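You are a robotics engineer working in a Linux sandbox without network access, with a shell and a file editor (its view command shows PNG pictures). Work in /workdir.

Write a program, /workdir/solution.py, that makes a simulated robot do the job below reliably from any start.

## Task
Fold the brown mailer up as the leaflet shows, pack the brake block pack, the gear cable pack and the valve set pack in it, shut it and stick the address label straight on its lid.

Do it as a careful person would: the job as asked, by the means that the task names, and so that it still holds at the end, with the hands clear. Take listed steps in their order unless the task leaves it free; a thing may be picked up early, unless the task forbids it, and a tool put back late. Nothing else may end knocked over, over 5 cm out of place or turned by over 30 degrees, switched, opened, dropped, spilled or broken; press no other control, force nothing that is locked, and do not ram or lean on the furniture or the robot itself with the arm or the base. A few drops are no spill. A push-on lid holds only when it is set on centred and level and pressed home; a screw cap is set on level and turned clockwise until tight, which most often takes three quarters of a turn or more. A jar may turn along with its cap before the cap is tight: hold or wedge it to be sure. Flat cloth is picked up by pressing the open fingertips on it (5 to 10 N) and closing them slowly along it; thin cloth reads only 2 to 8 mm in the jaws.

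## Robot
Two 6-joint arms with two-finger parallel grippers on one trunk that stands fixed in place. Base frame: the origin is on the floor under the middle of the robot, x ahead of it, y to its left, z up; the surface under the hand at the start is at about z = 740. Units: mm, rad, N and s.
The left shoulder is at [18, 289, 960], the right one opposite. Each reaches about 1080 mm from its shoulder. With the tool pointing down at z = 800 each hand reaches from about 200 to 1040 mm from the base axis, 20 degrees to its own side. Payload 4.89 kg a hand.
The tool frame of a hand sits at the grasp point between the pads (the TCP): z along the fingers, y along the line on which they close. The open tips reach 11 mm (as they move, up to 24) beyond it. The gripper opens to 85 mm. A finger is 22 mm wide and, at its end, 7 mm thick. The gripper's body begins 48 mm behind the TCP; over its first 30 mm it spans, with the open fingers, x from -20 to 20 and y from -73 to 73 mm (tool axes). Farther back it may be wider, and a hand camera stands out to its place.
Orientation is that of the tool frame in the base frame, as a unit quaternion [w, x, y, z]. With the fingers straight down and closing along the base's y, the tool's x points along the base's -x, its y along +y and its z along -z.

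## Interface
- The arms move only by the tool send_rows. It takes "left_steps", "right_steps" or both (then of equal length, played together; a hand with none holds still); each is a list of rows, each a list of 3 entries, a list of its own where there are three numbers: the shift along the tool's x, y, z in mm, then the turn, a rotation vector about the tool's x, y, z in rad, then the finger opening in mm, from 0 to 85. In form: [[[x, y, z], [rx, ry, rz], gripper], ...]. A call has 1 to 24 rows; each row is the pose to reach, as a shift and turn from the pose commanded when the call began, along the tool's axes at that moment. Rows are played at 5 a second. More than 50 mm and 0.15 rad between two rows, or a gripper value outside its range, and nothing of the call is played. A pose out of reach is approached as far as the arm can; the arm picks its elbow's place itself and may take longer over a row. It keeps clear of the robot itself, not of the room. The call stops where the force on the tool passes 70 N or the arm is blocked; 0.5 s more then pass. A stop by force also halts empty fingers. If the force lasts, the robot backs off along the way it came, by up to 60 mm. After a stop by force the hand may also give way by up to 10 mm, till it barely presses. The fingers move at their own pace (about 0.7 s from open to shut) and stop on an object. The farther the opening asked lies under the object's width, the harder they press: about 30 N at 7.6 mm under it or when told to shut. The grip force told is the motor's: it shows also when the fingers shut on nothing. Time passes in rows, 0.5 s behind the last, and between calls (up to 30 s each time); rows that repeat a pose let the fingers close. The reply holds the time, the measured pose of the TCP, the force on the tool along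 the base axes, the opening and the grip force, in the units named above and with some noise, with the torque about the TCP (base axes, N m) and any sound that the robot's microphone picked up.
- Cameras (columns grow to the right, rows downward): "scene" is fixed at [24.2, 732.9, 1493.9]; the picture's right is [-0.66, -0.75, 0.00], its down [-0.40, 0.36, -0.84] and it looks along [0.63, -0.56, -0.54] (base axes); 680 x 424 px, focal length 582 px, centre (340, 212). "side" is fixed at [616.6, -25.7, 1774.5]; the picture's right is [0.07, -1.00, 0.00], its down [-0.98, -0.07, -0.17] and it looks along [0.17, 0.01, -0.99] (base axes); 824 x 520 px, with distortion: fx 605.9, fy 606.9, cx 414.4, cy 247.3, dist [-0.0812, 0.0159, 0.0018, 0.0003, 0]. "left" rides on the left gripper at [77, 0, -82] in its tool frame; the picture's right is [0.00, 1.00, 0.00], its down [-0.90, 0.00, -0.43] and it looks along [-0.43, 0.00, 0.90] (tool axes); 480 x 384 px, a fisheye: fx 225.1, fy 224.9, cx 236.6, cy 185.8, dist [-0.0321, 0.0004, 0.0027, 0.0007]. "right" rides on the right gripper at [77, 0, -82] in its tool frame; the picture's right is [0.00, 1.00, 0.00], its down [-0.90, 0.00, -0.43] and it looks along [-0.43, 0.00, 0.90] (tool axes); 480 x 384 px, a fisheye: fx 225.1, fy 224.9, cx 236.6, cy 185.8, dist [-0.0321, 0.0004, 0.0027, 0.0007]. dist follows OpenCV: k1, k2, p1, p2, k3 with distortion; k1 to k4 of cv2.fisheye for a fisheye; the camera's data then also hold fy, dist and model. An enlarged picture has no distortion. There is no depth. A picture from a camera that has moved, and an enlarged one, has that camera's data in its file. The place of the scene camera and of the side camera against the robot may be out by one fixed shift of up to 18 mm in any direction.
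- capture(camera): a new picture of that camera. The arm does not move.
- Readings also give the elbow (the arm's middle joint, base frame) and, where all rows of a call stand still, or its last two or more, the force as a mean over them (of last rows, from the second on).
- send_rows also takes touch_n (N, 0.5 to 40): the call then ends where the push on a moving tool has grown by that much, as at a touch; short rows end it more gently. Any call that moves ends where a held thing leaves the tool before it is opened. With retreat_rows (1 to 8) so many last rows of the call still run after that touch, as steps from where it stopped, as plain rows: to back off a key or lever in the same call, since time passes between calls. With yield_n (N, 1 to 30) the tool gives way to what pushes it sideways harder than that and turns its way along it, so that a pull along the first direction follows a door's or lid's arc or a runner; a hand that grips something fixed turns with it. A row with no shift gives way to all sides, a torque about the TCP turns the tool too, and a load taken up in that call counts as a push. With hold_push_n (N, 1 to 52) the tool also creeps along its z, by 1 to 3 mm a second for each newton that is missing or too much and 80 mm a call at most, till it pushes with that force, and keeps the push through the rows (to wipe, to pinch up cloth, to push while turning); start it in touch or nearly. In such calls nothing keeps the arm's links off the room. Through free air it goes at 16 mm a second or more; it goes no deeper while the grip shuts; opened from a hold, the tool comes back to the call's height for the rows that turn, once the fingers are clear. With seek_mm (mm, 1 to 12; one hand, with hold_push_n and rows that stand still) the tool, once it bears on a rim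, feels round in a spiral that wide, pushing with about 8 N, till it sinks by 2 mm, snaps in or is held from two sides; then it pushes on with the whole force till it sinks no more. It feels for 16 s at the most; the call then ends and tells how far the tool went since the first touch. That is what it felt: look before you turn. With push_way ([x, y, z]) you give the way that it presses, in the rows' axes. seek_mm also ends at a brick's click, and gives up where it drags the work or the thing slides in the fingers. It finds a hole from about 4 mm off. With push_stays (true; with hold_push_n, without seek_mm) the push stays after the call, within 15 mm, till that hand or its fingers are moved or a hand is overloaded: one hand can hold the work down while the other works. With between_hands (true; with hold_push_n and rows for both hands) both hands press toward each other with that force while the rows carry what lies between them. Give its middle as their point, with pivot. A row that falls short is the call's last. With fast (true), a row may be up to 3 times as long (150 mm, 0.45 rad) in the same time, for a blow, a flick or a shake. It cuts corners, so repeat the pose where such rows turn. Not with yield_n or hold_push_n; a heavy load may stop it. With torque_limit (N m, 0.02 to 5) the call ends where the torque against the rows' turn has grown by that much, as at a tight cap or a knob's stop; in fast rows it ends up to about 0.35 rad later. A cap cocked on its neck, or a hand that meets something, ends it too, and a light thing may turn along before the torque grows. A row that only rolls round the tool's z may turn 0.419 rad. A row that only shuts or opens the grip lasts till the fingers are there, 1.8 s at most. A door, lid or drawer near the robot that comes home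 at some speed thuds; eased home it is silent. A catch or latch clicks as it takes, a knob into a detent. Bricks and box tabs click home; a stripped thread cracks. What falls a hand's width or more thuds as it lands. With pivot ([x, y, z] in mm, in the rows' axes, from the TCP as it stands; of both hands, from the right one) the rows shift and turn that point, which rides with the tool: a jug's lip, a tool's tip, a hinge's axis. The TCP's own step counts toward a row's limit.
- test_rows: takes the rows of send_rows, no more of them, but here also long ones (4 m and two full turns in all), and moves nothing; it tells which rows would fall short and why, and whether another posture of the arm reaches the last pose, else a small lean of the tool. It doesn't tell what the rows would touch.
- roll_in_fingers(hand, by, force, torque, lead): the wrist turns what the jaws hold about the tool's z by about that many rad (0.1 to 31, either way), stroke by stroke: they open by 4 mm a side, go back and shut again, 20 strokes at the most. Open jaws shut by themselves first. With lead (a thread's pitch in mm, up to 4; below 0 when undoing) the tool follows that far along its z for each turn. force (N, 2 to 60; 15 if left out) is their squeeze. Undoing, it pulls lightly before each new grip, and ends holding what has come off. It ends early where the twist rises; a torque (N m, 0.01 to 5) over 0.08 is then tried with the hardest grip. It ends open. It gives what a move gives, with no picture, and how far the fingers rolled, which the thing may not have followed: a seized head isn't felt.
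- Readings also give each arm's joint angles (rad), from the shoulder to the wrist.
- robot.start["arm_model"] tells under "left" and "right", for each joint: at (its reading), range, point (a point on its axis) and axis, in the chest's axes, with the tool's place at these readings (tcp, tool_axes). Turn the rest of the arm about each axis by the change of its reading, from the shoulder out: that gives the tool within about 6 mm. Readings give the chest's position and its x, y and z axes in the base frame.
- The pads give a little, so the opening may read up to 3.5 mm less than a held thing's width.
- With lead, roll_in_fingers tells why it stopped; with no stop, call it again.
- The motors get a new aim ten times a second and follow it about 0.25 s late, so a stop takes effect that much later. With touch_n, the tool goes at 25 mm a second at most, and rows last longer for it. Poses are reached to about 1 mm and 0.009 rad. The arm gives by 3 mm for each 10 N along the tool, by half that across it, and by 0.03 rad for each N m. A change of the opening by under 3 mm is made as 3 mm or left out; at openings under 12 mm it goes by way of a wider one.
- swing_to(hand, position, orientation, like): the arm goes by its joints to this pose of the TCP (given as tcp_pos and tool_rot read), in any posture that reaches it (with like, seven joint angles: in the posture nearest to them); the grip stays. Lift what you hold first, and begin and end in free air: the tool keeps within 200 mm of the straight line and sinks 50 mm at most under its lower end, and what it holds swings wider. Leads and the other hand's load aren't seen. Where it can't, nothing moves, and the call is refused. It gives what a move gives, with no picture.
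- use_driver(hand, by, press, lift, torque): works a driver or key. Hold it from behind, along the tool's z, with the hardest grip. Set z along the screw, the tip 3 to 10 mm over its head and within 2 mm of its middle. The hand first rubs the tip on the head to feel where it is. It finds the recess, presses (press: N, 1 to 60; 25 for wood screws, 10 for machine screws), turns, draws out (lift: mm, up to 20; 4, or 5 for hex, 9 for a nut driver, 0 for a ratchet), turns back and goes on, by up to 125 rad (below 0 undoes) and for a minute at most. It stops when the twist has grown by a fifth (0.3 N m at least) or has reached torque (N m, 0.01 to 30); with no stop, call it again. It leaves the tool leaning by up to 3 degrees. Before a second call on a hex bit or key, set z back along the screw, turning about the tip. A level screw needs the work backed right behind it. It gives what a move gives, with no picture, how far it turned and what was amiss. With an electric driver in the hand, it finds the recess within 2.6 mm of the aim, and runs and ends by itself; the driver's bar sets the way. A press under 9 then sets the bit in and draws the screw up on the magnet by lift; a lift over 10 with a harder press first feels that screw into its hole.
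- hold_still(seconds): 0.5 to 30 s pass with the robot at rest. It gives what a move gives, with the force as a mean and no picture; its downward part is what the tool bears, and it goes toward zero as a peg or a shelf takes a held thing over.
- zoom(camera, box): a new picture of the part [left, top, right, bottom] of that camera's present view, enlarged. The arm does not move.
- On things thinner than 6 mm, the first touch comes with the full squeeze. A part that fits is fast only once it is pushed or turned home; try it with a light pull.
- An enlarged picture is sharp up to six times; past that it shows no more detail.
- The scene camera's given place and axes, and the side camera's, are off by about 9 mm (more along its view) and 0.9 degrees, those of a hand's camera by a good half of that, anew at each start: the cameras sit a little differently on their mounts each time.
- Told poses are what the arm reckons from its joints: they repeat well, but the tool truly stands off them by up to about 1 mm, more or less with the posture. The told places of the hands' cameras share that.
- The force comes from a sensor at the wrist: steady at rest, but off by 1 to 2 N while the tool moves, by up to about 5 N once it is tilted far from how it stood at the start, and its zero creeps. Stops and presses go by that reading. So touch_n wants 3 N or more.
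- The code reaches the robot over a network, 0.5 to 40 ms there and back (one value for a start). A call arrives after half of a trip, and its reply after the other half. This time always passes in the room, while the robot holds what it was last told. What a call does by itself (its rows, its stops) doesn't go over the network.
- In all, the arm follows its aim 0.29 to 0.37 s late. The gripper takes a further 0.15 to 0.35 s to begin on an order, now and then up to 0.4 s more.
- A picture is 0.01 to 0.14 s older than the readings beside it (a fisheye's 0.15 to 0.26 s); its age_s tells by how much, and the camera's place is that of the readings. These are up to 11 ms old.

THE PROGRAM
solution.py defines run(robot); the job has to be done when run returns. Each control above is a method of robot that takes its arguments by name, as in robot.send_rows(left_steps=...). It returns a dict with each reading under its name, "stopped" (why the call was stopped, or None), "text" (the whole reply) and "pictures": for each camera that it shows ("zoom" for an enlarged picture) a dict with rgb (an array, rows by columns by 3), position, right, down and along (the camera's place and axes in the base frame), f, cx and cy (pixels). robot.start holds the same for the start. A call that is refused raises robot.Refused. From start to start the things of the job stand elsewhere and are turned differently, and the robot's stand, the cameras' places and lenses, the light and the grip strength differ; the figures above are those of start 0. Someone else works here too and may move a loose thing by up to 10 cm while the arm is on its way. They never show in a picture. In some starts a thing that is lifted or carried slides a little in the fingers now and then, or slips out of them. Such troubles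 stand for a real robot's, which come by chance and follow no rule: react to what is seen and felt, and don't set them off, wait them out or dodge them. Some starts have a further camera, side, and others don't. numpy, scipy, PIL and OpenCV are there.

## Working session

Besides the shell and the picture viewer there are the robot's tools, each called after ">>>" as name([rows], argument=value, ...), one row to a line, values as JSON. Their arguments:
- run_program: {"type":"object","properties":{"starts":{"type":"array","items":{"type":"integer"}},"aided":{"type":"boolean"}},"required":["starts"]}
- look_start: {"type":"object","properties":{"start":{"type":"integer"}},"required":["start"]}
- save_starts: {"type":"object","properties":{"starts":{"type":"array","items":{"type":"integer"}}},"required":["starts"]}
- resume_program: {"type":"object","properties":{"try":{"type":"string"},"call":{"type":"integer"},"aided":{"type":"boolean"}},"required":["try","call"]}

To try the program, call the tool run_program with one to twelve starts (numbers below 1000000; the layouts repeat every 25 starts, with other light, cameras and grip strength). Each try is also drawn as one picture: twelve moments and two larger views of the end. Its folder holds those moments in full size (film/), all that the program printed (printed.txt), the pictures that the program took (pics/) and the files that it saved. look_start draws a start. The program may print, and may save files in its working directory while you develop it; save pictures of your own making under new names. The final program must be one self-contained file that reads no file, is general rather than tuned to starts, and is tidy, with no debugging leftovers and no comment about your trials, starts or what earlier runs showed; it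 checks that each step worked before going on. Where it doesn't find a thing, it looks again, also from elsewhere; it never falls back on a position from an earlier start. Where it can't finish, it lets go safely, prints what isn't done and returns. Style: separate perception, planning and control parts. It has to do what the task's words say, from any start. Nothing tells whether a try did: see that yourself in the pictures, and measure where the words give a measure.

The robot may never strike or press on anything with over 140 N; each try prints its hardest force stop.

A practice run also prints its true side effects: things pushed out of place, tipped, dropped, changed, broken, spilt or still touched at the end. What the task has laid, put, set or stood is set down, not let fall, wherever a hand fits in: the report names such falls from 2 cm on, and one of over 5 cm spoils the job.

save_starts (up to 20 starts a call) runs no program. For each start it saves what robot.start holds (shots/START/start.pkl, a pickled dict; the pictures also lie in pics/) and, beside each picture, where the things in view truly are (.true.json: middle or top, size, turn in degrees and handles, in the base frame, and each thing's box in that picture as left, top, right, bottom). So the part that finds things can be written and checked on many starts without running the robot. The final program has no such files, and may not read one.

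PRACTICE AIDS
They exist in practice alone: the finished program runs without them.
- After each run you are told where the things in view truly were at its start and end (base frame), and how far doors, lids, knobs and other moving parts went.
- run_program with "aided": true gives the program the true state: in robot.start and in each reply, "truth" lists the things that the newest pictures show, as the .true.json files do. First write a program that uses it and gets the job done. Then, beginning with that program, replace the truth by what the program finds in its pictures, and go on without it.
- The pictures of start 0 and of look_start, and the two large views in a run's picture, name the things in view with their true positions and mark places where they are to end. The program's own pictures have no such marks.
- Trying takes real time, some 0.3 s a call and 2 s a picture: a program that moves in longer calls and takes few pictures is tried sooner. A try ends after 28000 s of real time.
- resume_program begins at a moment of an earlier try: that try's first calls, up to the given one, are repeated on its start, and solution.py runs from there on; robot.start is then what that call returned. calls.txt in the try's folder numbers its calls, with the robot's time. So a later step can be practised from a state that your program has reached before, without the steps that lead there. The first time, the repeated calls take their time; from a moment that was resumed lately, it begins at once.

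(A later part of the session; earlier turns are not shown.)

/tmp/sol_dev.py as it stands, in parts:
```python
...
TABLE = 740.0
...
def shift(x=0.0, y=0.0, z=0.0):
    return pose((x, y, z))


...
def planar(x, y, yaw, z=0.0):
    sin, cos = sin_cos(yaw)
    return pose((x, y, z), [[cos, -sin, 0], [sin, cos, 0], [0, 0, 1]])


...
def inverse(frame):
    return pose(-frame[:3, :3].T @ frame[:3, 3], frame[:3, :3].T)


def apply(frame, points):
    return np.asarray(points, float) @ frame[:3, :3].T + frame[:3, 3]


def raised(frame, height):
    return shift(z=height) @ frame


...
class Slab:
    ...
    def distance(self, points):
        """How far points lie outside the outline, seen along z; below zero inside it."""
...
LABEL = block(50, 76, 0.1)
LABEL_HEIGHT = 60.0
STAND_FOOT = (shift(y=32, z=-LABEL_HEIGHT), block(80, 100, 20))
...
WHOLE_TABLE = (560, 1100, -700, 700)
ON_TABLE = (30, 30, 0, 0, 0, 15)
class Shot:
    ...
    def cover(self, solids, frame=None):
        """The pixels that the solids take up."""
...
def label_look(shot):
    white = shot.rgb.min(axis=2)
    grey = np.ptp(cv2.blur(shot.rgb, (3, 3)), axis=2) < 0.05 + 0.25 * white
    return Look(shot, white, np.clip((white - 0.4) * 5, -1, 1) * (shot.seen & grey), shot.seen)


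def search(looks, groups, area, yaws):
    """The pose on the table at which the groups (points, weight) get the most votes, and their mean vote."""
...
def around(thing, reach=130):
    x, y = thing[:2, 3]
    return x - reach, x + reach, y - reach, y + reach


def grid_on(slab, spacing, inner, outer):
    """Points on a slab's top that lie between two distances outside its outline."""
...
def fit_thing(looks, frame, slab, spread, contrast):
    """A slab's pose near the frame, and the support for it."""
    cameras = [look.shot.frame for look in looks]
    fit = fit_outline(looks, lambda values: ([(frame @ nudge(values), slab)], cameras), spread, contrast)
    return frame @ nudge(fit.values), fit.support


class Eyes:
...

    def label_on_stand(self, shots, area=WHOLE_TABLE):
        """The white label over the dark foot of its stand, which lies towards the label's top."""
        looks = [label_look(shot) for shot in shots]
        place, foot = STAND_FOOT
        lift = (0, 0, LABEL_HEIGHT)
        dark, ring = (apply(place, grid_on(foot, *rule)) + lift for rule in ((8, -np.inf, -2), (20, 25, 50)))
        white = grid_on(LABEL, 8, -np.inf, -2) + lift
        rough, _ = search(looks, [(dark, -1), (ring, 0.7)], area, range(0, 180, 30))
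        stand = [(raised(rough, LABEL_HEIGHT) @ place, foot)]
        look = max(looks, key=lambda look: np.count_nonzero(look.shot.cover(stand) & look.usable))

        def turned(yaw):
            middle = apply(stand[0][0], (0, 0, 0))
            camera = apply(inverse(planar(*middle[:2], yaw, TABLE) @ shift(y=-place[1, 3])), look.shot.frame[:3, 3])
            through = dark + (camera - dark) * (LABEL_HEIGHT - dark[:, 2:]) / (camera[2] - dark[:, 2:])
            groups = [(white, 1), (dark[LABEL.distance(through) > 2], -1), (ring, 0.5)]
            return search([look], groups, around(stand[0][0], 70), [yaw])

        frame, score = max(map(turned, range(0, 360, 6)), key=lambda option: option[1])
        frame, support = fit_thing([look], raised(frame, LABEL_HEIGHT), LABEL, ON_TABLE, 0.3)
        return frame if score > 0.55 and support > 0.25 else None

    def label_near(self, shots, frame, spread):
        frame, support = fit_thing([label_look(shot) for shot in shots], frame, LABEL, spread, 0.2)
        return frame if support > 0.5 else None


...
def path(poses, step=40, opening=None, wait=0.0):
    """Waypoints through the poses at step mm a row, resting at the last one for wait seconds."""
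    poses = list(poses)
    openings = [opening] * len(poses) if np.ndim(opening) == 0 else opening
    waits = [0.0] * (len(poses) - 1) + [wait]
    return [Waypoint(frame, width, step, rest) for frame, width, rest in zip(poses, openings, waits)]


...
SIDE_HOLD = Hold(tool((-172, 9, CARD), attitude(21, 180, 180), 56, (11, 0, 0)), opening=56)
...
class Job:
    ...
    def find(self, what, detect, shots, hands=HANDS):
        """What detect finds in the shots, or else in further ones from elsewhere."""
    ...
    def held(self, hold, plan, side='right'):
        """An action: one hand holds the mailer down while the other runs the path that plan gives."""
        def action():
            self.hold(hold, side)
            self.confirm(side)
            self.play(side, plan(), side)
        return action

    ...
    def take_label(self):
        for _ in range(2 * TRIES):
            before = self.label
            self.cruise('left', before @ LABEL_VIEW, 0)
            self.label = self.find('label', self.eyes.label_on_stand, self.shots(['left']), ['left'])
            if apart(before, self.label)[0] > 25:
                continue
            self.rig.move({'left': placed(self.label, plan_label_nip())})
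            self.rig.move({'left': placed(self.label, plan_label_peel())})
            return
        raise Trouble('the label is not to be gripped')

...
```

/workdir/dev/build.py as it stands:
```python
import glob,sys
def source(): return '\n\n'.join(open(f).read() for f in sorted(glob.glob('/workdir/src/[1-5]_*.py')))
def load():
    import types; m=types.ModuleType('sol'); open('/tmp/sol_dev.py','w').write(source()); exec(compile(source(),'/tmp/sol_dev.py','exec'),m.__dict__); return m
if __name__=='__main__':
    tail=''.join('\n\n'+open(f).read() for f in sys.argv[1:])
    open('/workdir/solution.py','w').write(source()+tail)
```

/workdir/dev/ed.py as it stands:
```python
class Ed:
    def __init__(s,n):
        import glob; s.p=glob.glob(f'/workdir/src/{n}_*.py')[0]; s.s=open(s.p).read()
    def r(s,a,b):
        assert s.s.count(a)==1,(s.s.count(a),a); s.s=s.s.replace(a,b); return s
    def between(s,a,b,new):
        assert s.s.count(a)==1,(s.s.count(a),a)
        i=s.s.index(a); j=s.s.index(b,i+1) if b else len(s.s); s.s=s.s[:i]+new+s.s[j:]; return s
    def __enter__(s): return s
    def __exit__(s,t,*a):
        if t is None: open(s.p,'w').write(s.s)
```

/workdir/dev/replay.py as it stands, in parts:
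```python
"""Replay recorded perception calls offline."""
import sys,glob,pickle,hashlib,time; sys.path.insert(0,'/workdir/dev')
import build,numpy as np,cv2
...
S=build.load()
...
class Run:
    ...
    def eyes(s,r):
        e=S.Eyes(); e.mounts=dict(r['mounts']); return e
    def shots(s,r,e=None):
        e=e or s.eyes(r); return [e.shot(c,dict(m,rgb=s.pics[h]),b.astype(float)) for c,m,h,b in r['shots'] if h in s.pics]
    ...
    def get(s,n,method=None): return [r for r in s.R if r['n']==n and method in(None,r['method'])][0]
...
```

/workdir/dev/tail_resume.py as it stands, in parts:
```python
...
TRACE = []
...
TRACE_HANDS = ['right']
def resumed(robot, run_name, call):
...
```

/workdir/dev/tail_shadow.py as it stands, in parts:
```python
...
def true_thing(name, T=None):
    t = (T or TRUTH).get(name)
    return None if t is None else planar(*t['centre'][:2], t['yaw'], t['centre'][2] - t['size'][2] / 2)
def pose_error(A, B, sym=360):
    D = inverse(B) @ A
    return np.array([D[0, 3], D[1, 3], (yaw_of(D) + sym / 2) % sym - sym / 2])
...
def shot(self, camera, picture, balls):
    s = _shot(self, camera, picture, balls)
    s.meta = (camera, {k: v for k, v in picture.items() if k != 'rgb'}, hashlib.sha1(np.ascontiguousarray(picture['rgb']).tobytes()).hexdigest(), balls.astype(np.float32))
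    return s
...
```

View /workdir/pics/t.png

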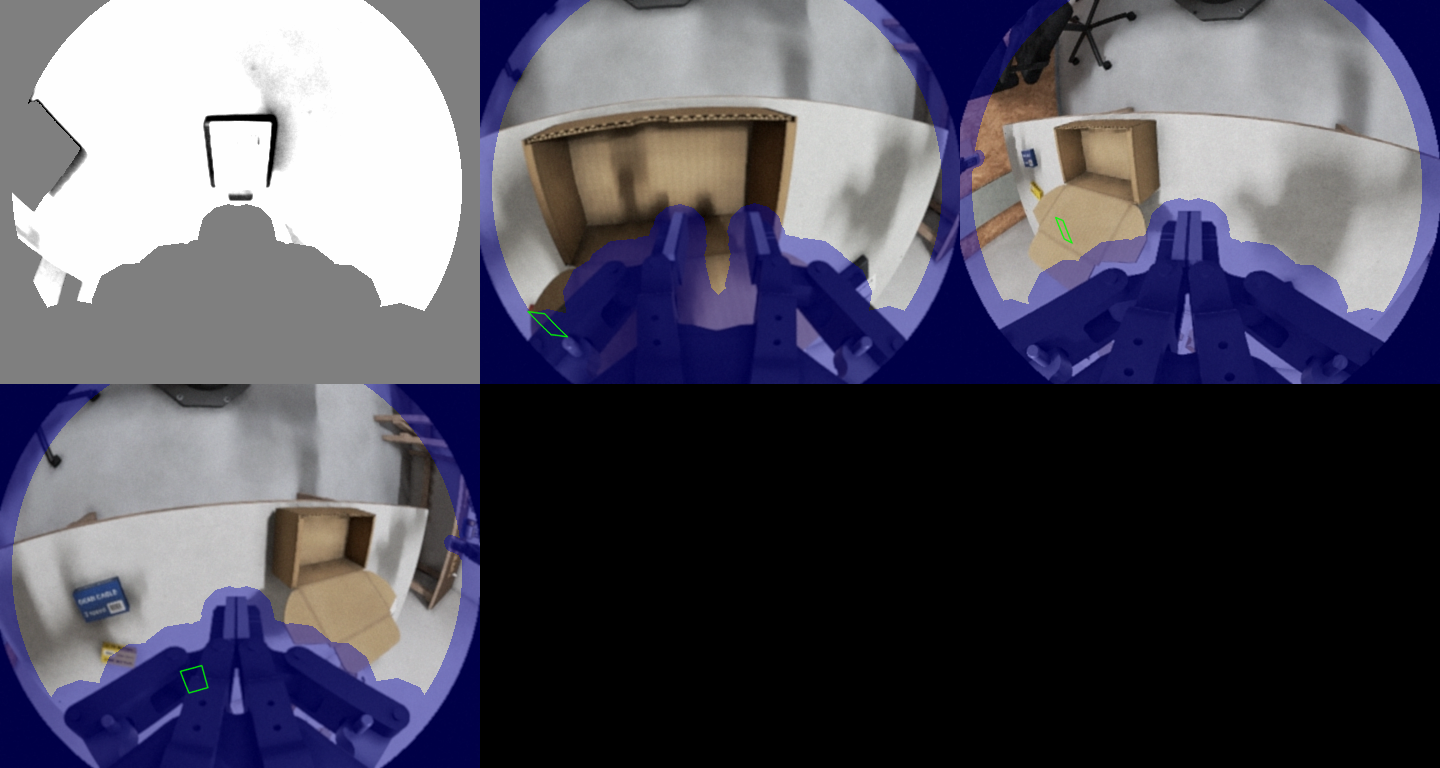

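```bash
cd /workdir; export OMP_NUM_THREADS=1; cat > /tmp/e.py <<'EOF'
import sys; sys.path.insert(0,'/workdir/dev')
from ed import Ed
with Ed(2) as e:
    e.between("    def label_on_stand(self","    def label_near(",'''    def label_on_stand(self, shots, near=None):
        """The white label over the dark foot of its stand, which lies towards the label's top."""
        looks = [label_look(shot) for shot in shots]
        place, foot = STAND_FOOT
        lift = (0, 0, LABEL_HEIGHT)
        dark, ring = (apply(place, grid_on(foot, *rule)) + lift for rule in ((8, -np.inf, -2), (20, 25, 50)))
        white = grid_on(LABEL, 8, -np.inf, -2) + lift
        if near is None:
            near = raised(search(looks, [(dark, -1), (ring, 0.7)], WHOLE_TABLE, range(0, 180, 30))[0], LABEL_HEIGHT)
        stand = near @ place
        look = max(looks, key=lambda look: np.count_nonzero(look.shot.cover([(stand, foot)]) & look.usable))

        def turned(yaw):
            camera = apply(inverse(planar(*stand[:2, 3], yaw, TABLE) @ shift(y=-place[1, 3])), look.shot.frame[:3, 3])
            through = dark + (camera - dark) * (LABEL_HEIGHT - dark[:, 2:]) / (camera[2] - dark[:, 2:])
            groups = [(white, 1), (dark[LABEL.distance(through) > 2], -1), (ring, 0.5)]
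            return search([look], groups, around(stand, 70), [yaw])

        frame, score = max(map(turned, range(0, 360, 6)), key=lambda option: option[1])
        frame, support = fit_thing([look], raised(frame, LABEL_HEIGHT), LABEL, ON_TABLE, 0.3)
        return frame if score > 0.55 and support > 0.25 else None

''')
with Ed(5) as e:
    e.r("""            self.label = self.find('label', self.eyes.label_on_stand, self.shots(['left']), ['left'])
""","""            shots = self.shots(['left'])
            found = self.eyes.label_on_stand(shots, before)
            self.label = found if found is not None else self.find('label', self.eyes.label_on_stand, shots, ['left'])
""")
EOF
python3 /tmp/e.py; cat > /tmp/a.py <<'EOF'
import sys; sys.path.insert(0,'/workdir/dev')
from replay import *
r=Run('055_start2'); x=r.get(383); sh=r.shots(x)
T=S.true_thing('address label',x['truth'])
for d in (0,10,30):
    g=r.eyes(x).label_on_stand(sh,T@S.planar(d,-d/2,d/2)); print(None if g is None else S.pose_error(g,T))
EOF
python3 /tmp/a.py; python3 dev/build.py dev/tail_shadow.py
```

```text
[-2.31 -2.69  0.37]
[-2.3  -2.7   0.37]
None
```

>>> run_program(starts=[0,1,4,12], aided=true)

```text
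start 0: the program ran to its end; ended at 1169 s after 525 calls; force stops 0; side effects: none; picture: runs/057_start0/film.png
truly, at the start (base frame, mm): brown mailer middle [746.0, -34.0, 741.0], turned -92.0 degrees; brake block pack middle [907.0, -231.0, 749.0], turned -174.0 degrees; brown mailer inside top [750.0, -35.0, 743.0], turned -92.0 degrees; gear cable pack middle [697.0, -347.0, 748.0], turned 96.0 degrees; valve set pack middle [807.0, -354.0, 748.0], turned -116.0 degrees; address label middle [879.0, 333.0, 800.0], turned -57.0 degrees; brown mailer left front ear middle [668.0, 82.0, 741.0], turned to -0.0 degrees (shut 90.0, open 0.0); brown mailer front wall middle [663.0, -32.0, 741.0], turned to 0.0 degrees (shut 90.0, open 0.0); brown mailer left outer wall middle [750.0, 89.0, 741.0], turned to -0.0 degrees (shut 90.0, open 0.0); brown mailer left wall top middle [751.0, 121.0, 741.0], turned to 0.0 degrees (shut 90.0, open 0.0); brown mailer left inner wall middle [752.0, 154.0, 741.0], turned to 0.0 degrees (shut 90.0, open 0.0); brown mailer left back ear middle [832.0, 77.0, 741.0], turned to 0.0 degrees (shut 90.0, open 0.0); brown mailer right front ear middle [660.0, -145.0, 741.0], turned to -0.0 degrees (shut 90.0, open 0.0); brown mailer back wall middle [830.0, -37.0, 741.0], turned to -0.0 degrees (shut 90.0, open 0.0); brown mailer right outer wall middle [742.0, -157.0, 741.0], turned to -0.0 degrees (shut 90.0, open 0.0); brown mailer right inner wall middle [740.0, -222.0, 741.0], turned to 0.0 degrees (shut 90.0, open 0.0)
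truly, at the end (base frame, mm): brown mailer middle [652.0, 18.0, 741.0], turned -90.0 degrees; brake block pack middle [657.0, 64.0, 752.0], turned -179.0 degrees; brown mailer inside top [656.0, 18.0, 743.0], turned -90.0 degrees; gear cable pack middle [660.0, -29.0, 751.0], turned 1.0 degrees; valve set pack middle [659.0, 21.0, 751.0], turned -179.0 degrees; address label middle [653.0, -1.0, 800.0], turned -90.0 degrees; brown mailer right wall top middle [653.0, -72.0, 801.0], turned to 82.7 degrees (shut 90.0, open 0.0); brown mailer left wall top middle [652.0, 108.0, 801.0], turned to 89.1 degrees (shut 90.0, open 0.0); brown mailer right outer wall middle [653.0, -75.0, 771.0], turned to 89.6 degrees (shut 90.0, open 0.0); brown mailer right front ear middle [622.0, -72.0, 770.0], turned to 89.5 degrees (shut 90.0, open 0.0); brown mailer left outer wall middle [652.0, 112.0, 771.0], turned to 89.5 degrees (shut 90.0, open 0.0); brown mailer left front ear middle [621.0, 108.0, 770.0], turned to 89.5 degrees (shut 90.0, open 0.0); brown mailer right lid wing middle [654.0, -64.0, 777.0], turned to 89.1 degrees (shut 90.0, open 0.0); brown mailer right inner wall middle [653.0, -68.0, 772.0], turned to 96.5 degrees (shut 90.0, open 0.0); brown mailer left lid wing middle [653.0, 100.0, 777.0], turned to 91.1 degrees (shut 90.0, open 0.0); brown mailer left inner wall middle [652.0, 105.0, 772.0], turned to 90.2 degrees (shut 90.0, open 0.0)
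truly, parts that move: brown mailer left front ear turns from 90 (shut) to 0 (open) degrees: -0 at the start, -45.4 to 121.1 on the way, 89.5 at the end; brown mailer front wall turns from 90 (shut) to 0 (open) degrees: 0 at the start, 0 to 153.5 on the way, 89.3 at the end; brown mailer left outer wall turns from 90 (shut) to 0 (open) degrees: -0 at the start, -0.6 to 90.4 on the way, 89.5 at the end; brown mailer left wall top turns from 90 (shut) to 0 (open) degrees: 0 at the start, -0.8 to 89.2 on the way, 89.1 at the end; brown mailer left inner wall turns from 90 (shut) to 0 (open) degrees: 0 at the start, 0 to 104 on the way, 90.2 at the end; brown mailer left back ear turns from 90 (shut) to 0 (open) degrees: 0 at the start, -72 to 142.7 on the way, 89.5 at the end; brown mailer right front ear turns from 90 (shut) to 0 (open) degrees: -0 at the start, -45.4 to 121.1 on the way, 89.5 at the end; brown mailer back wall turns from 90 (shut) to 0 (open) degrees: -0 at the start, -0 to 160.4 on the way, 91 at the end
[0] t=0 find the things
[36] t=56 bring the mailer to the edge of the table
[57] t=94 fold the back wall
  [70] mailer  (1.4 0.6 0.2)  | true bw=28 
  [83] mailer  (0.9 -0.8 0.1)  | true bw=40 
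  [107] mailer  (0.3 -0.2 -0.4)  | true bw=94 lid=-23 lbe=-41 rbe=-41 
[107] t=230 fold the front wall
  [122] mailer  (1.0 -0.5 -0.0)  | true fw=12 lfe=1 rfe=-0 
  [158] mailer  (0.9 0.0 0.1)  | true fw=30 lfe=-1 rfe=-0 
  [208] mailer  (1.2 0.1 0.3)  | true fw=42 lfe=-1 rfe=-0 
  [251] BAD mailer  (0.3 -0.3 -0.2) fw=73/88 rfe=-4/-20 lfe=5/-20 | true fw=88 lfe=-20 rfe=-20 
[251] t=528 fold the ears
  [276] BAD mailer  (-0.0 -0.4 -0.2) rfe=-2/80 | true rbe=79 rfe=80 
  [292] mailer  (0.6 -0.4 -0.2)  | true lbe=81 lfe=80 
[292] t=637 fold the side walls
  [307] mailer  (0.2 -0.4 0.2)  | true bw=86 fw=84 row=30 
  [322] mailer  (0.1 0.1 -0.0) fw=80/88 | true rbe=90 rfe=90 row=90 rwt=82 riw=98 
  [336] mailer  (0.1 -0.6 -0.1)  | true bw=88 fw=88 low=29 
  [352] mailer  (1.4 0.3 0.6)  | true lbe=89 lfe=90 low=90 lwt=89 liw=90 
[352] t=796 put the packs in
[436] t=930 fold the wings and the tuck
  [449] mailer  (1.8 -0.1 0.4)  | true lid=-1 
  [461] mailer  (1.4 0.3 0.2)  | true rw=89 
  [473] mailer  (2.2 0.2 0.4)  | true lw=91 
  [489] mailer  (1.1 0.7 0.0)  | true lid=20 tuck=46 
[489] t=1079 shut the lid
  [505] mailer  (1.4 0.3 0.1)  | true lid=91 tuck=88 
[505] t=1121 stick the label on
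  [523] mailer  (2.0 0.7 0.3)  | true lid=92 
The mailer is folded, packed, shut and labelled.
[525] t=1168 end

start 1: the program ran to its end; ended at 615 s after 267 calls; force stops 0; side effects: none; picture: runs/057_start1/film.png
truly, at the start (base frame, mm): brown mailer middle [717.0, 28.0, 741.0], turned -91.0 degrees; brake block pack middle [856.0, -219.0, 749.0], turned -95.0 degrees; brown mailer inside top [721.0, 28.0, 743.0], turned -91.0 degrees; gear cable pack middle [743.0, -317.0, 748.0], turned 106.0 degrees; valve set pack middle [935.0, -322.0, 748.0], turned 75.0 degrees; address label middle [708.0, 331.0, 800.0], turned -59.0 degrees; brown mailer left front ear middle [637.0, 143.0, 741.0], turned to -0.0 degrees (shut 90.0, open 0.0); brown mailer left outer wall middle [719.0, 151.0, 741.0], turned to -0.0 degrees (shut 90.0, open 0.0); brown mailer left wall top middle [720.0, 184.0, 741.0], turned to 0.0 degrees (shut 90.0, open 0.0); brown mailer left inner wall middle [720.0, 216.0, 741.0], turned to 0.0 degrees (shut 90.0, open 0.0); brown mailer front wall middle [633.0, 30.0, 741.0], turned to 0.0 degrees (shut 90.0, open 0.0); brown mailer left back ear middle [801.0, 140.0, 741.0], turned to 0.0 degrees (shut 90.0, open 0.0); label stand middle [736.0, 347.0, 770.0], turned -59.0 degrees; brown mailer back wall middle [800.0, 27.0, 741.0], turned to -0.0 degrees (shut 90.0, open 0.0); brown mailer right inner wall middle [713.0, -160.0, 741.0], turned to 0.0 degrees (shut 90.0, open 0.0); brown mailer right front ear middle [632.0, -84.0, 741.0], turned to -0.0 degrees (shut 90.0, open 0.0)
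truly, at the end (base frame, mm): brown mailer middle [624.0, -60.0, 741.0], turned -90.0 degrees; brake block pack middle [863.0, -224.0, 749.0], turned -99.0 degrees; brown mailer inside top [628.0, -59.0, 743.0], turned -90.0 degrees; gear cable pack middle [743.0, -317.0, 748.0], turned 106.0 degrees; valve set pack middle [935.0, -322.0, 748.0], turned 75.0 degrees; address label middle [708.0, 331.0, 800.0], turned -59.0 degrees; brown mailer left lid wing middle [706.0, 45.0, 848.0], turned to 0.4 degrees (shut 90.0, open 0.0); brown mailer left front ear middle [591.0, 34.0, 771.0], turned to 81.5 degrees (shut 90.0, open 0.0); brown mailer left back ear middle [656.0, 35.0, 771.0], turned to 80.5 degrees (shut 90.0, open 0.0); brown mailer lid middle [706.0, -59.0, 847.0], turned to -22.5 degrees (shut 90.0, open 0.0); brown mailer front wall middle [568.0, -60.0, 771.0], turned to 86.8 degrees (shut 90.0, open 0.0); brown mailer back wall middle [680.0, -59.0, 771.0], turned to 85.6 degrees (shut 90.0, open 0.0); brown mailer left outer wall middle [623.0, 63.0, 742.0], turned to 0.1 degrees (shut 90.0, open 0.0); brown mailer tuck flap middle [742.0, -59.0, 917.0], turned to -1.1 degrees (shut 90.0, open 0.0); brown mailer left wall top middle [623.0, 96.0, 742.0], turned to -0.4 degrees (shut 90.0, open 0.0); brown mailer left inner wall middle [623.0, 129.0, 742.0], turned to 0.3 degrees (shut 90.0, open 0.0)
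truly, parts that move: brown mailer left front ear turns from 90 (shut) to 0 (open) degrees: -0 at the start, -68.6 to 144.2 on the way, 81.5 at the end; brown mailer left outer wall turns from 90 (shut) to 0 (open) degrees: -0 at the start, -0.1 to 6.6 on the way, 0.1 at the end; brown mailer left wall top turns from 90 (shut) to 0 (open) degrees: 0 at the start, -1.2 to 5.9 on the way, -0.4 at the end; brown mailer left inner wall turns from 90 (shut) to 0 (open) degrees: 0 at the start, -0.9 to 6.5 on the way, 0.3 at the end; brown mailer front wall turns from 90 (shut) to 0 (open) degrees: 0 at the start, 0 to 160 on the way, 86.8 at the end; brown mailer left back ear turns from 90 (shut) to 0 (open) degrees: 0 at the start, -70.9 to 142.6 on the way, 80.5 at the end; brown mailer back wall turns from 90 (shut) to 0 (open) degrees: -0 at the start, -0 to 160 on the way, 85.6 at the end; brown mailer right inner wall turns from 90 (shut) to 0 (open) degrees: 0 at the start, -0.2 to 4.4 on the way, -0.2 at the end
[0] t=0 find the things
[36] t=59 bring the mailer to the edge of the table
[57] t=99 fold the back wall
  [70] mailer  (0.2 0.4 -0.4)  | true bw=28 
  [83] mailer  (0.8 0.1 0.4)  | true bw=40 
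  [108] mailer  (0.2 0.5 0.2)  | true bw=94 lid=-23 lbe=-40 rbe=-40 
[108] t=236 fold the front wall
  [123] mailer  (0.7 -0.2 0.2) rfe=9/-0 | true fw=13 lfe=1 rfe=-0 
  [166] mailer  (1.0 0.8 -0.1)  | true fw=36 lfe=-2 rfe=-0 
  [188] BAD mailer  (0.6 0.6 -0.1) fw=66/81 lfe=11/-0 | true fw=81 lfe=-0 rfe=-0 
  [212] mailer  (0.9 -0.3 -0.3)  | true fw=92 lfe=-32 rfe=-32 
[212] t=464 fold the ears
  [228] BAD mailer  (0.4 -0.3 -0.3) rfe=-2/82 | true rbe=80 rfe=82 
  [244] mailer  (0.6 -0.1 -0.3)  | true lbe=81 lfe=82 
[244] t=557 fold the side walls
Starting a step over: the left hand did not get where it was sent
Stopped: the left hand did not get where it was sent. Not done: fold the side walls, put the packs in, fold the wings and the tuck, shut the lid, stick the label on.
The hands could not be taken clear: the left hand did not get where it was sent.
[267] t=615 end

start 4: the program ran to its end; ended at 861 s after 378 calls; force stops 0; side effects: none; picture: runs/057_start4/film.png
truly, at the start (base frame, mm): brown mailer middle [861.0, 42.0, 741.0], turned 68.0 degrees; brake block pack middle [702.0, -214.0, 749.0], turned 13.0 degrees; brown mailer inside top [858.0, 44.0, 743.0], turned 68.0 degrees; gear cable pack middle [958.0, -191.0, 748.0], turned 10.0 degrees; valve set pack middle [895.0, -363.0, 748.0], turned -85.0 degrees; address label middle [885.0, 369.0, 800.0], turned -71.0 degrees; brown mailer right lid wing middle [747.0, 201.0, 741.0], turned to 0.0 degrees (shut 90.0, open 0.0); brown mailer tuck flap middle [636.0, 134.0, 741.0], turned to -0.0 degrees (shut 90.0, open 0.0); brown mailer lid middle [708.0, 105.0, 741.0], turned to -0.0 degrees (shut 90.0, open 0.0); brown mailer right back ear middle [828.0, 179.0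, 741.0], turned to 0.0 degrees (shut 90.0, open 0.0); label stand middle [915.0, 379.0, 770.0], turned -71.0 degrees; brown mailer back wall middle [784.0, 74.0, 741.0], turned to -0.0 degrees (shut 90.0, open 0.0); brown mailer left inner wall middle [790.0, -132.0, 741.0], turned to 0.0 degrees (shut 90.0, open 0.0); brown mailer right wall top middle [920.0, 187.0, 741.0], turned to 0.0 degrees (shut 90.0, open 0.0); brown mailer right outer wall middle [908.0, 156.0, 741.0], turned to -0.0 degrees (shut 90.0, open 0.0); brown mailer right inner wall middle [932.0, 217.0, 741.0], turned to 0.0 degrees (shut 90.0, open 0.0)
truly, at the end (base frame, mm): brown mailer middle [677.0, 15.0, 741.0], turned -90.0 degrees; brake block pack middle [712.0, -300.0, 749.0], turned 14.0 degrees; brown mailer inside top [681.0, 15.0, 743.0], turned -90.0 degrees; gear cable pack middle [958.0, -198.0, 748.0], turned 18.0 degrees; valve set pack middle [895.0, -363.0, 748.0], turned -85.0 degrees; address label middle [885.0, 369.0, 800.0], turned -71.0 degrees; brown mailer right wall top middle [677.0, -116.0, 791.0], turned to 31.6 degrees (shut 90.0, open 0.0); brown mailer right inner wall middle [677.0, -90.0, 807.0], turned to 71.7 degrees (shut 90.0, open 0.0); brown mailer right lid wing middle [765.0, -89.0, 846.0], turned to 0.9 degrees (shut 90.0, open 0.0); brown mailer left lid wing middle [766.0, 118.0, 846.0], turned to 0.3 degrees (shut 90.0, open 0.0); brown mailer left inner wall middle [677.0, 203.0, 742.0], turned to 0.2 degrees (shut 90.0, open 0.0); brown mailer left wall top middle [677.0, 170.0, 742.0], turned to -0.3 degrees (shut 90.0, open 0.0); brown mailer right outer wall middle [677.0, -97.0, 765.0], turned to 51.5 degrees (shut 90.0, open 0.0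); brown mailer left front ear middle [642.0, 109.0, 773.0], turned to 79.4 degrees (shut 90.0, open 0.0); brown mailer right front ear middle [642.0, -79.0, 773.0], turned to 79.9 degrees (shut 90.0, open 0.0); brown mailer right back ear middle [711.0, -79.0, 773.0], turned to 80.3 degrees (shut 90.0, open 0.0)
truly, parts that move: brown mailer right lid wing turns from 90 (shut) to 0 (open) degrees: 0 at the start, 0 to 2.8 on the way, 0.9 at the end; brown mailer tuck flap turns from 90 (shut) to 0 (open) degrees: -0 at the start, -4.5 to 0.2 on the way, -1 at the end; brown mailer lid turns from 90 (shut) to 0 (open) degrees: -0 at the start, -48.9 to 7.6 on the way, -22.4 at the end; brown mailer right back ear turns from 90 (shut) to 0 (open) degrees: 0 at the start, -71.7 to 141.3 on the way, 80.3 at the end; brown mailer back wall turns from 90 (shut) to 0 (open) degrees: -0 at the start, -0 to 160.3 on the way, 82.1 at the end; brown mailer left inner wall turns from 90 (shut) to 0 (open) degrees: 0 at the start, 0 to 6.5 on the way, 0.2 at the end; brown mailer right wall top turns from 90 (shut) to 0 (open) degrees: 0 at the start, -0.2 to 66.7 on the way, 31.6 at the end; brown mailer right outer wall turns from 90 (shut) to 0 (open) degrees: -0 at the start, -0 to 90.4 on the way, 51.5 at the end
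[0] t=0 find the things
[36] t=64 bring the mailer to the edge of the table
[107] t=185 fold the back wall
  [120] mailer  (-1.2 0.0 0.1)  | true bw=28 
  [133] mailer  (-1.1 -0.1 -0.0)  | true bw=40 
  [158] mailer  (-0.9 -0.6 -0.5)  | true bw=94 lid=-23 lbe=-41 rbe=-41 
[158] t=323 fold the front wall
  [173] mailer  (0.1 0.5 -0.1)  | true fw=13 lfe=1 rfe=-0 
  [216] mailer  (-1.0 0.2 -0.0)  | true fw=40 lfe=-1 rfe=-0 
  [259] BAD mailer  (-0.5 -0.8 0.2) fw=68/86 lfe=8/-12 | true fw=86 lfe=-12 rfe=-12 
[259] t=536 fold the ears
  [284] BAD mailer  (-1.0 -0.7 -0.4) rfe=-0/80 | true rbe=80 rfe=80 
  [300] mailer  (-1.2 -0.6 -0.4)  | true lbe=80 lfe=80 
[300] t=648 fold the side walls
  [315] mailer  (-1.3 -0.7 -0.0)  | true bw=86 fw=83 row=30 
  [331] mailer  (-1.1 -0.5 0.0)  | true rbe=81 rfe=81 row=51 rwt=34 riw=66 
  [346] mailer  (-0.3 -0.8 -0.1)  | true rbe=81 rfe=80 row=52 rwt=32 riw=70 
  [361] mailer  (-0.6 -0.8 -0.0) riw=63/71 | true rbe=80 rfe=80 row=52 rwt=32 riw=71 
  [376] mailer  (0.3 -0.9 -0.1)  | true rbe=80 rfe=80 row=52 rwt=32 riw=72 
Stopped: the right outer wall stands at 53 degrees. Not done: fold the side walls, put the packs in, fold the wings and the tuck, shut the lid, stick the label on.
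[378] t=860 end

start 12: the program ran to its end; ended at 877 s after 392 calls; force stops 0; side effects: none; picture: runs/057_start12/film.png
truly, at the start (base frame, mm): brown mailer middle [869.0, 8.0, 741.0], turned 67.0 degrees; brake block pack middle [756.0, -323.0, 749.0], turned -103.0 degrees; brown mailer inside top [865.0, 9.0, 743.0], turned 67.0 degrees; gear cable pack middle [922.0, -305.0, 748.0], turned 122.0 degrees; valve set pack middle [1005.0, -124.0, 748.0], turned 116.0 degrees; address label middle [781.0, 348.0, 800.0], turned -98.0 degrees; brown mailer tuck flap middle [645.0, 105.0, 741.0], turned to -0.0 degrees (shut 90.0, open 0.0); brown mailer right lid wing middle [758.0, 169.0, 741.0], turned to 0.0 degrees (shut 90.0, open 0.0); brown mailer lid middle [717.0, 73.0, 741.0], turned to -0.0 degrees (shut 90.0, open 0.0); label stand middle [812.0, 344.0, 770.0], turned -98.0 degrees; brown mailer right back ear middle [839.0, 145.0, 741.0], turned to 0.0 degrees (shut 90.0, open 0.0); brown mailer back wall middle [792.0, 41.0, 741.0], turned to -0.0 degrees (shut 90.0, open 0.0); brown mailer left lid wing middle [675.0, -21.0, 741.0], turned to 0.0 degrees (shut 90.0, open 0.0); brown mailer left inner wall middle [794.0, -165.0, 741.0], turned to 0.0 degrees (shut 90.0, open 0.0); brown mailer left wall top middle [807.0, -135.0, 741.0], turned to 0.0 degrees (shut 90.0, open 0.0); brown mailer left back ear middle [748.0, -64.0, 741.0], turned to 0.0 degrees (shut 90.0, open 0.0)
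truly, at the end (base frame, mm): brown mailer middle [725.0, -49.0, 741.0], turned -90.0 degrees; brake block pack middle [772.0, -400.0, 749.0], turned -103.0 degrees; brown mailer inside top [729.0, -49.0, 743.0], turned -90.0 degrees; gear cable pack middle [899.0, -335.0, 748.0], turned 165.0 degrees; valve set pack middle [993.0, -288.0, 748.0], turned 116.0 degrees; address label middle [781.0, 348.0, 800.0], turned -98.0 degrees; brown mailer right wall top middle [724.0, -180.0, 791.0], turned to 26.8 degrees (shut 90.0, open 0.0); brown mailer right inner wall middle [725.0, -155.0, 807.0], turned to 74.7 degrees (shut 90.0, open 0.0); brown mailer right lid wing middle [811.0, -153.0, 846.0], turned to 0.9 degrees (shut 90.0, open 0.0); brown mailer left lid wing middle [813.0, 54.0, 846.0], turned to 0.4 degrees (shut 90.0, open 0.0); brown mailer left inner wall middle [727.0, 140.0, 742.0], turned to 0.2 degrees (shut 90.0, open 0.0); brown mailer left wall top middle [726.0, 107.0, 742.0], turned to -0.3 degrees (shut 90.0, open 0.0); brown mailer right outer wall middle [724.0, -161.0, 765.0], turned to 51.1 degrees (shut 90.0, open 0.0); brown mailer left front ear middle [692.0, 46.0, 772.0], turned to 79.8 degrees (shut 90.0, open 0.0); brown mailer right front ear middle [691.0, -142.0, 772.0], turned to 81.0 degrees (shut 90.0, open 0.0); brown mailer left back ear middle [760.0, 46.0, 772.0], turned to 79.0 degrees (shut 90.0, open 0.0)
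truly, parts that move: brown mailer tuck flap turns from 90 (shut) to 0 (open) degrees: -0 at the start, -4.5 to 0.3 on the way, -1.1 at the end; brown mailer right lid wing turns from 90 (shut) to 0 (open) degrees: 0 at the start, 0 to 3.2 on the way, 0.9 at the end; brown mailer lid turns from 90 (shut) to 0 (open) degrees: -0 at the start, -49.4 to 7.7 on the way, -22.8 at the end; brown mailer right back ear turns from 90 (shut) to 0 (open) degrees: 0 at the start, -72.3 to 141.3 on the way, 81.1 at the end; brown mailer back wall turns from 90 (shut) to 0 (open) degrees: -0 at the start, -0.1 to 160.5 on the way, 83.2 at the end; brown mailer left lid wing turns from 90 (shut) to 0 (open) degrees: 0 at the start, 0 to 0.8 on the way, 0.4 at the end; brown mailer left inner wall turns from 90 (shut) to 0 (open) degrees: 0 at the start, 0 to 6 on the way, 0.2 at the end; brown mailer left wall top turns from 90 (shut) to 0 (open) degrees: 0 at the start, -0.8 to 5.5 on the way, -0.3 at the end
[0] t=0 find the things
  [28] BAD pack NONE  valv 
[36] t=68 bring the mailer to the edge of the table
  [51] BAD pack NONE  valv 
  [60] BAD pack NONE  valv 
[125] t=208 fold the back wall
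  [138] mailer  (0.9 0.6 -0.5)  | true bw=27 
  [151] mailer  (0.2 -0.3 -0.6)  | true bw=40 
  [176] mailer  (0.8 -0.7 -0.1)  | true bw=94 lid=-23 lbe=-41 rbe=-41 
[176] t=347 fold the front wall
  [191] mailer  (1.3 -0.1 -0.5)  | true fw=15 lfe=1 rfe=0 
  [227] mailer  (0.2 0.1 0.1)  | true fw=42 lfe=-1 rfe=-1 
  [271] BAD mailer  (0.4 0.2 0.2) fw=68/86 lfe=9/-12 | true fw=86 lfe=-12 rfe=-12 
[271] t=553 fold the ears
  [296] BAD mailer  (0.5 0.0 -0.3) rfe=-1/79 | true rbe=80 rfe=79 
  [312] mailer  (0.3 -0.4 -0.3)  | true lbe=79 lfe=80 
[312] t=663 fold the side walls
  [327] mailer  (0.9 -0.3 0.2)  | true bw=86 fw=82 row=30 
  [343] mailer  (0.6 -0.5 0.0)  | true rbe=81 rfe=80 row=51 rwt=32 riw=67 
  [358] mailer  (0.4 -0.1 -0.0) riw=64/71 | true rbe=81 rfe=80 row=51 rwt=31 riw=71 
  [374] mailer  (1.2 -0.3 -0.2) rwt=37/26 riw=65/73 | true rbe=81 rfe=80 row=51 rwt=26 riw=73 
  [390] mailer  (0.6 0.4 -0.4) rwt=34/27 | true rbe=81 rfe=81 row=51 rwt=27 riw=75 
Stopped: the right outer wall stands at 52 degrees. Not done: fold the side walls, put the packs in, fold the wings and the tuck, shut the lid, stick the label on.
[392] t=877 end
```

```bash
cd /workdir; cat > /tmp/t.py <<'EOF'
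def run(robot):
    job=resumed(robot,'057_start0',107)
    TRACE[:]=['front wall','back wall','left outer wall','base']; TRACE_HANDS[:]=['left','right']
    job.rig.ROWS_A_CALL=5
    job.held(SIDE_HOLD, plan_front_wall)()
EOF
python3 dev/build.py dev/tail_shadow.py dev/tail_resume.py /tmp/t.py; sed -n '240,270p' runs/057_start1/calls.txt | cut -c1-150
```

```text
240 552.4 s send_rows
241 555.8 s send_rows
242 556.8 s hold_still
243 556.8 s capture
244 556.9 s capture
245 562.2 s send_rows
246 564.3 s send_rows
247 566.8 s send_rows
248 568.1 s send_rows
249 570.1 s send_rows
250 574.0 s send_rows
251 575.1 s hold_still
252 575.1 s capture
253 575.1 s capture
254 577.7 s send_rows
255 581.5 s send_rows
256 583.0 s send_rows
257 584.1 s send_rows
258 585.1 s hold_still
259 585.2 s capture
260 592.1 s send_rows
261 597.5 s send_rows
262 603.0 s send_rows
263 608.5 s send_rows
264 611.2 s send_rows
265 613.4 s send_rows
266 614.2 s send_rows
267 615.1 s send_rows
```

>>> resume_program(try="057_start0", call=107, aided=true)

```text
start 0: the program ran to its end; ended at 272 s after 27 calls; force stops 0; side effects: order box left inner is still touched; picture: runs/058_start0/film.png
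truly, at the start (base frame, mm): brown mailer middle [746.0, -34.0, 741.0], turned -92.0 degrees; brake block pack middle [907.0, -231.0, 749.0], turned -174.0 degrees; brown mailer inside top [750.0, -35.0, 743.0], turned -92.0 degrees; gear cable pack middle [697.0, -347.0, 748.0], turned 96.0 degrees; valve set pack middle [807.0, -354.0, 748.0], turned -116.0 degrees; address label middle [879.0, 333.0, 800.0], turned -57.0 degrees; brown mailer left front ear middle [668.0, 82.0, 741.0], turned to -0.0 degrees (shut 90.0, open 0.0); brown mailer front wall middle [663.0, -32.0, 741.0], turned to 0.0 degrees (shut 90.0, open 0.0); brown mailer left outer wall middle [750.0, 89.0, 741.0], turned to -0.0 degrees (shut 90.0, open 0.0); brown mailer left wall top middle [751.0, 121.0, 741.0], turned to 0.0 degrees (shut 90.0, open 0.0); brown mailer left inner wall middle [752.0, 154.0, 741.0], turned to 0.0 degrees (shut 90.0, open 0.0); brown mailer left back ear middle [832.0, 77.0, 741.0], turned to 0.0 degrees (shut 90.0, open 0.0); brown mailer right front ear middle [660.0, -145.0, 741.0], turned to -0.0 degrees (shut 90.0, open 0.0); brown mailer back wall middle [830.0, -37.0, 741.0], turned to -0.0 degrees (shut 90.0, open 0.0); brown mailer right outer wall middle [742.0, -157.0, 741.0], turned to -0.0 degrees (shut 90.0, open 0.0); brown mailer right inner wall middle [740.0, -222.0, 741.0], turned to 0.0 degrees (shut 90.0, open 0.0)
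truly, at the end (base frame, mm): brown mailer middle [712.0, 12.0, 742.0], turned -63.0 degrees; brake block pack middle [907.0, -231.0, 749.0], turned -174.0 degrees; brown mailer inside top [716.0, 14.0, 743.0], turned -63.0 degrees; gear cable pack middle [697.0, -347.0, 748.0], turned 96.0 degrees; valve set pack middle [807.0, -354.0, 748.0], turned -116.0 degrees; address label middle [879.0, 333.0, 800.0], turned -57.0 degrees; brown mailer left inner wall middle [626.0, 180.0, 741.0], turned to 0.8 degrees (shut 90.0, open 0.0); brown mailer left wall top middle [641.0, 151.0, 741.0], turned to -0.3 degrees (shut 90.0, open 0.0); brown mailer left outer wall middle [656.0, 122.0, 742.0], turned to -0.6 degrees (shut 90.0, open 0.0); brown mailer left back ear middle [724.0, 139.0, 771.0], turned to -40.9 degrees (shut 90.0, open 0.0); brown mailer left front ear middle [588.0, 76.0, 748.0], turned to 1.3 degrees (shut 90.0, open 0.0); brown mailer left lid wing middle [727.0, 136.0, 850.0], turned to -0.2 degrees (shut 90.0, open 0.0); brown mailer front wall middle [638.0, -25.0, 748.0], turned to 11.2 degrees (shut 90.0, open 0.0); brown mailer back wall middle [759.0, 36.0, 771.0], turned to 92.5 degrees (shut 90.0, open 0.0); brown mailer lid middle [774.0, 44.0, 850.0], turned to -23.2 degrees (shut 90.0, open 0.0); brown mailer right front ear middle [691.0, -126.0, 747.0], turned to -0.0 degrees (shut 90.0, open 0.0)
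truly, parts that move: brown mailer left front ear turns from 90 (shut) to 0 (open) degrees: -0 at the start, -0 to 6.1 on the way, 1.3 at the end; brown mailer front wall turns from 90 (shut) to 0 (open) degrees: 0 at the start, 0 to 28.8 on the way, 11.2 at the end; brown mailer left outer wall turns from 90 (shut) to 0 (open) degrees: -0 at the start, -0.7 to 9.9 on the way, -0.6 at the end; brown mailer left wall top turns from 90 (shut) to 0 (open) degrees: 0 at the start, -0.7 to 8.3 on the way, -0.3 at the end; brown mailer left inner wall turns from 90 (shut) to 0 (open) degrees: 0 at the start, 0 to 8.3 on the way, 0.8 at the end; brown mailer left back ear turns from 90 (shut) to 0 (open) degrees: 0 at the start, -72 to 0.1 on the way, -40.9 at the end; brown mailer right front ear turns from 90 (shut) to 0 (open) degrees: -0 at the start, -0 to 0.1 on the way, -0 at the end; brown mailer back wall turns from 90 (shut) to 0 (open) degrees: -0 at the start, -0 to 160.4 on the way, 92.5 at the end
   109 l[-204,-16,167]F[-1,-1,-1]w24 r[235,-34,190]F[-1,1,0]w0 [622.0, 5.0] -90.0 fw=1 bw=94 low=0 base=0
   110 l[-174,2,145]F[-1,-1,0]w47 r[235,-34,190]F[-1,1,0]w0 [622.0, 5.0] -90.0 fw=1 bw=94 low=0 base=0
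   111 l[-162,9,78]F[0,0,0]w56 r[235,-34,190]F[0,1,0]w0 [622.0, 5.0] -90.0 fw=1 bw=94 low=0 base=0
   112 l[-162,9,39]F[-1,-1,0]w56 r[235,-34,190]F[0,1,0]w0 [622.0, 5.0] -90.0 fw=1 bw=94 low=0 base=0
   113 l[-162,10,7]F[-1,-1,1]w56 r[235,-34,190]F[0,1,0]w0 [622.0, 5.0] -90.0 fw=1 bw=94 low=0 base=0
   114 l[-162,10,7]F[0,-1,16]w58 r[235,-34,190]F[0,1,0]w0 [622.0, 5.0] -90.0 fw=1 bw=94 low=-0 base=0
   115 l[-162,10,7]F[0,-1,19]w58 r[235,-34,190]F[0,1,0]w0 [622.0, 5.0] -90.0 fw=1 bw=94 low=-0 base=0
   118 l[-162,10,7]F[0,-2,18]w58 r[94,-106,129]F[0,1,1]w0 [622.0, 5.0] -90.0 fw=1 bw=94 low=-0 base=0
   119 l[-162,10,7]F[0,-2,19]w58 r[37,-136,22]F[1,2,1]w0 [622.0, 5.0] -90.0 fw=1 bw=94 low=-0 base=0
   120 l[-162,10,7]F[0,-2,18]w58 r[38,-113,-23]F[1,1,1]w0 [622.0, 5.0] -90.0 fw=1 bw=94 low=-0 base=0
   121 l[-161,10,7]F[0,-2,18]w58 r[39,-113,-3]F[1,-1,0]w0 [622.0, 6.0] -90.0 fw=1 bw=94 low=1 base=0
   122 l[-158,10,7]F[0,-2,18]w58 r[42,-103,20]F[1,-1,0]w0 [623.0, 9.0] -90.0 fw=1 bw=94 low=4 base=14
   123 l[-152,12,7]F[1,0,18]w58 r[46,-93,39]F[2,-3,1]w0 [628.0, 15.0] -89.0 fw=2 bw=94 low=7 base=24
   124 l[-152,11,7]F[-1,4,15]w58 r[36,-99,49]F[6,-7,0]w0 [649.0, 16.0] -82.0 fw=12 bw=94 low=10 base=26
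   125 l[-158,9,6]F[-1,5,16]w58 r[22,-102,51]F[5,-6,1]w0 [671.0, 14.0] -75.0 fw=25 bw=95 low=9 base=24
   126 l[-164,7,6]F[0,5,16]w58 r[9,-105,41]F[4,-5,1]w0 [693.0, 14.0] -68.0 fw=29 bw=95 low=9 base=21
   127 l[-170,5,6]F[0,4,16]w58 r[0,-108,20]F[4,-7,2]w0 [709.0, 15.0] -63.0 fw=17 bw=93 low=7 base=15
   128 l[-172,2,6]F[-1,5,16]w58 r[1,-109,13]F[8,-8,2]w0 [712.0, 15.0] -63.0 fw=17 bw=93 low=10 base=13
   129 l[-172,2,6]F[-1,5,16]w58 r[1,-109,13]F[8,-7,2]w0 [712.0, 15.0] -63.0 fw=17 bw=93 low=10 base=13
   130 l[-172,2,6]F[-1,5,16]w58 r[1,-108,13]F[8,-7,2]w0 [712.0, 15.0] -63.0 fw=17 bw=93 low=10 base=13
   131 l[-172,2,6]F[-1,5,16]w58 r[1,-108,13]F[8,-7,2]w0 [712.0, 15.0] -63.0 fw=17 bw=93 low=10 base=13
   132 l[-168,4,6]F[-2,4,17]w58 r[-2,-114,33]F[2,1,0]w0 [710.0, 18.0] -63.0 fw=13 bw=93 low=6 base=18
   133 l[-175,2,6]F[-2,4,17]w58 r[-26,-150,52]F[1,2,1]w0 [712.0, 12.0] -63.0 fw=11 bw=92 low=-1 base=0
   134 l[-175,2,6]F[-2,4,16]w58 r[-44,-184,115]F[1,1,1]w0 [712.0, 12.0] -63.0 fw=11 bw=92 low=-1 base=0
```

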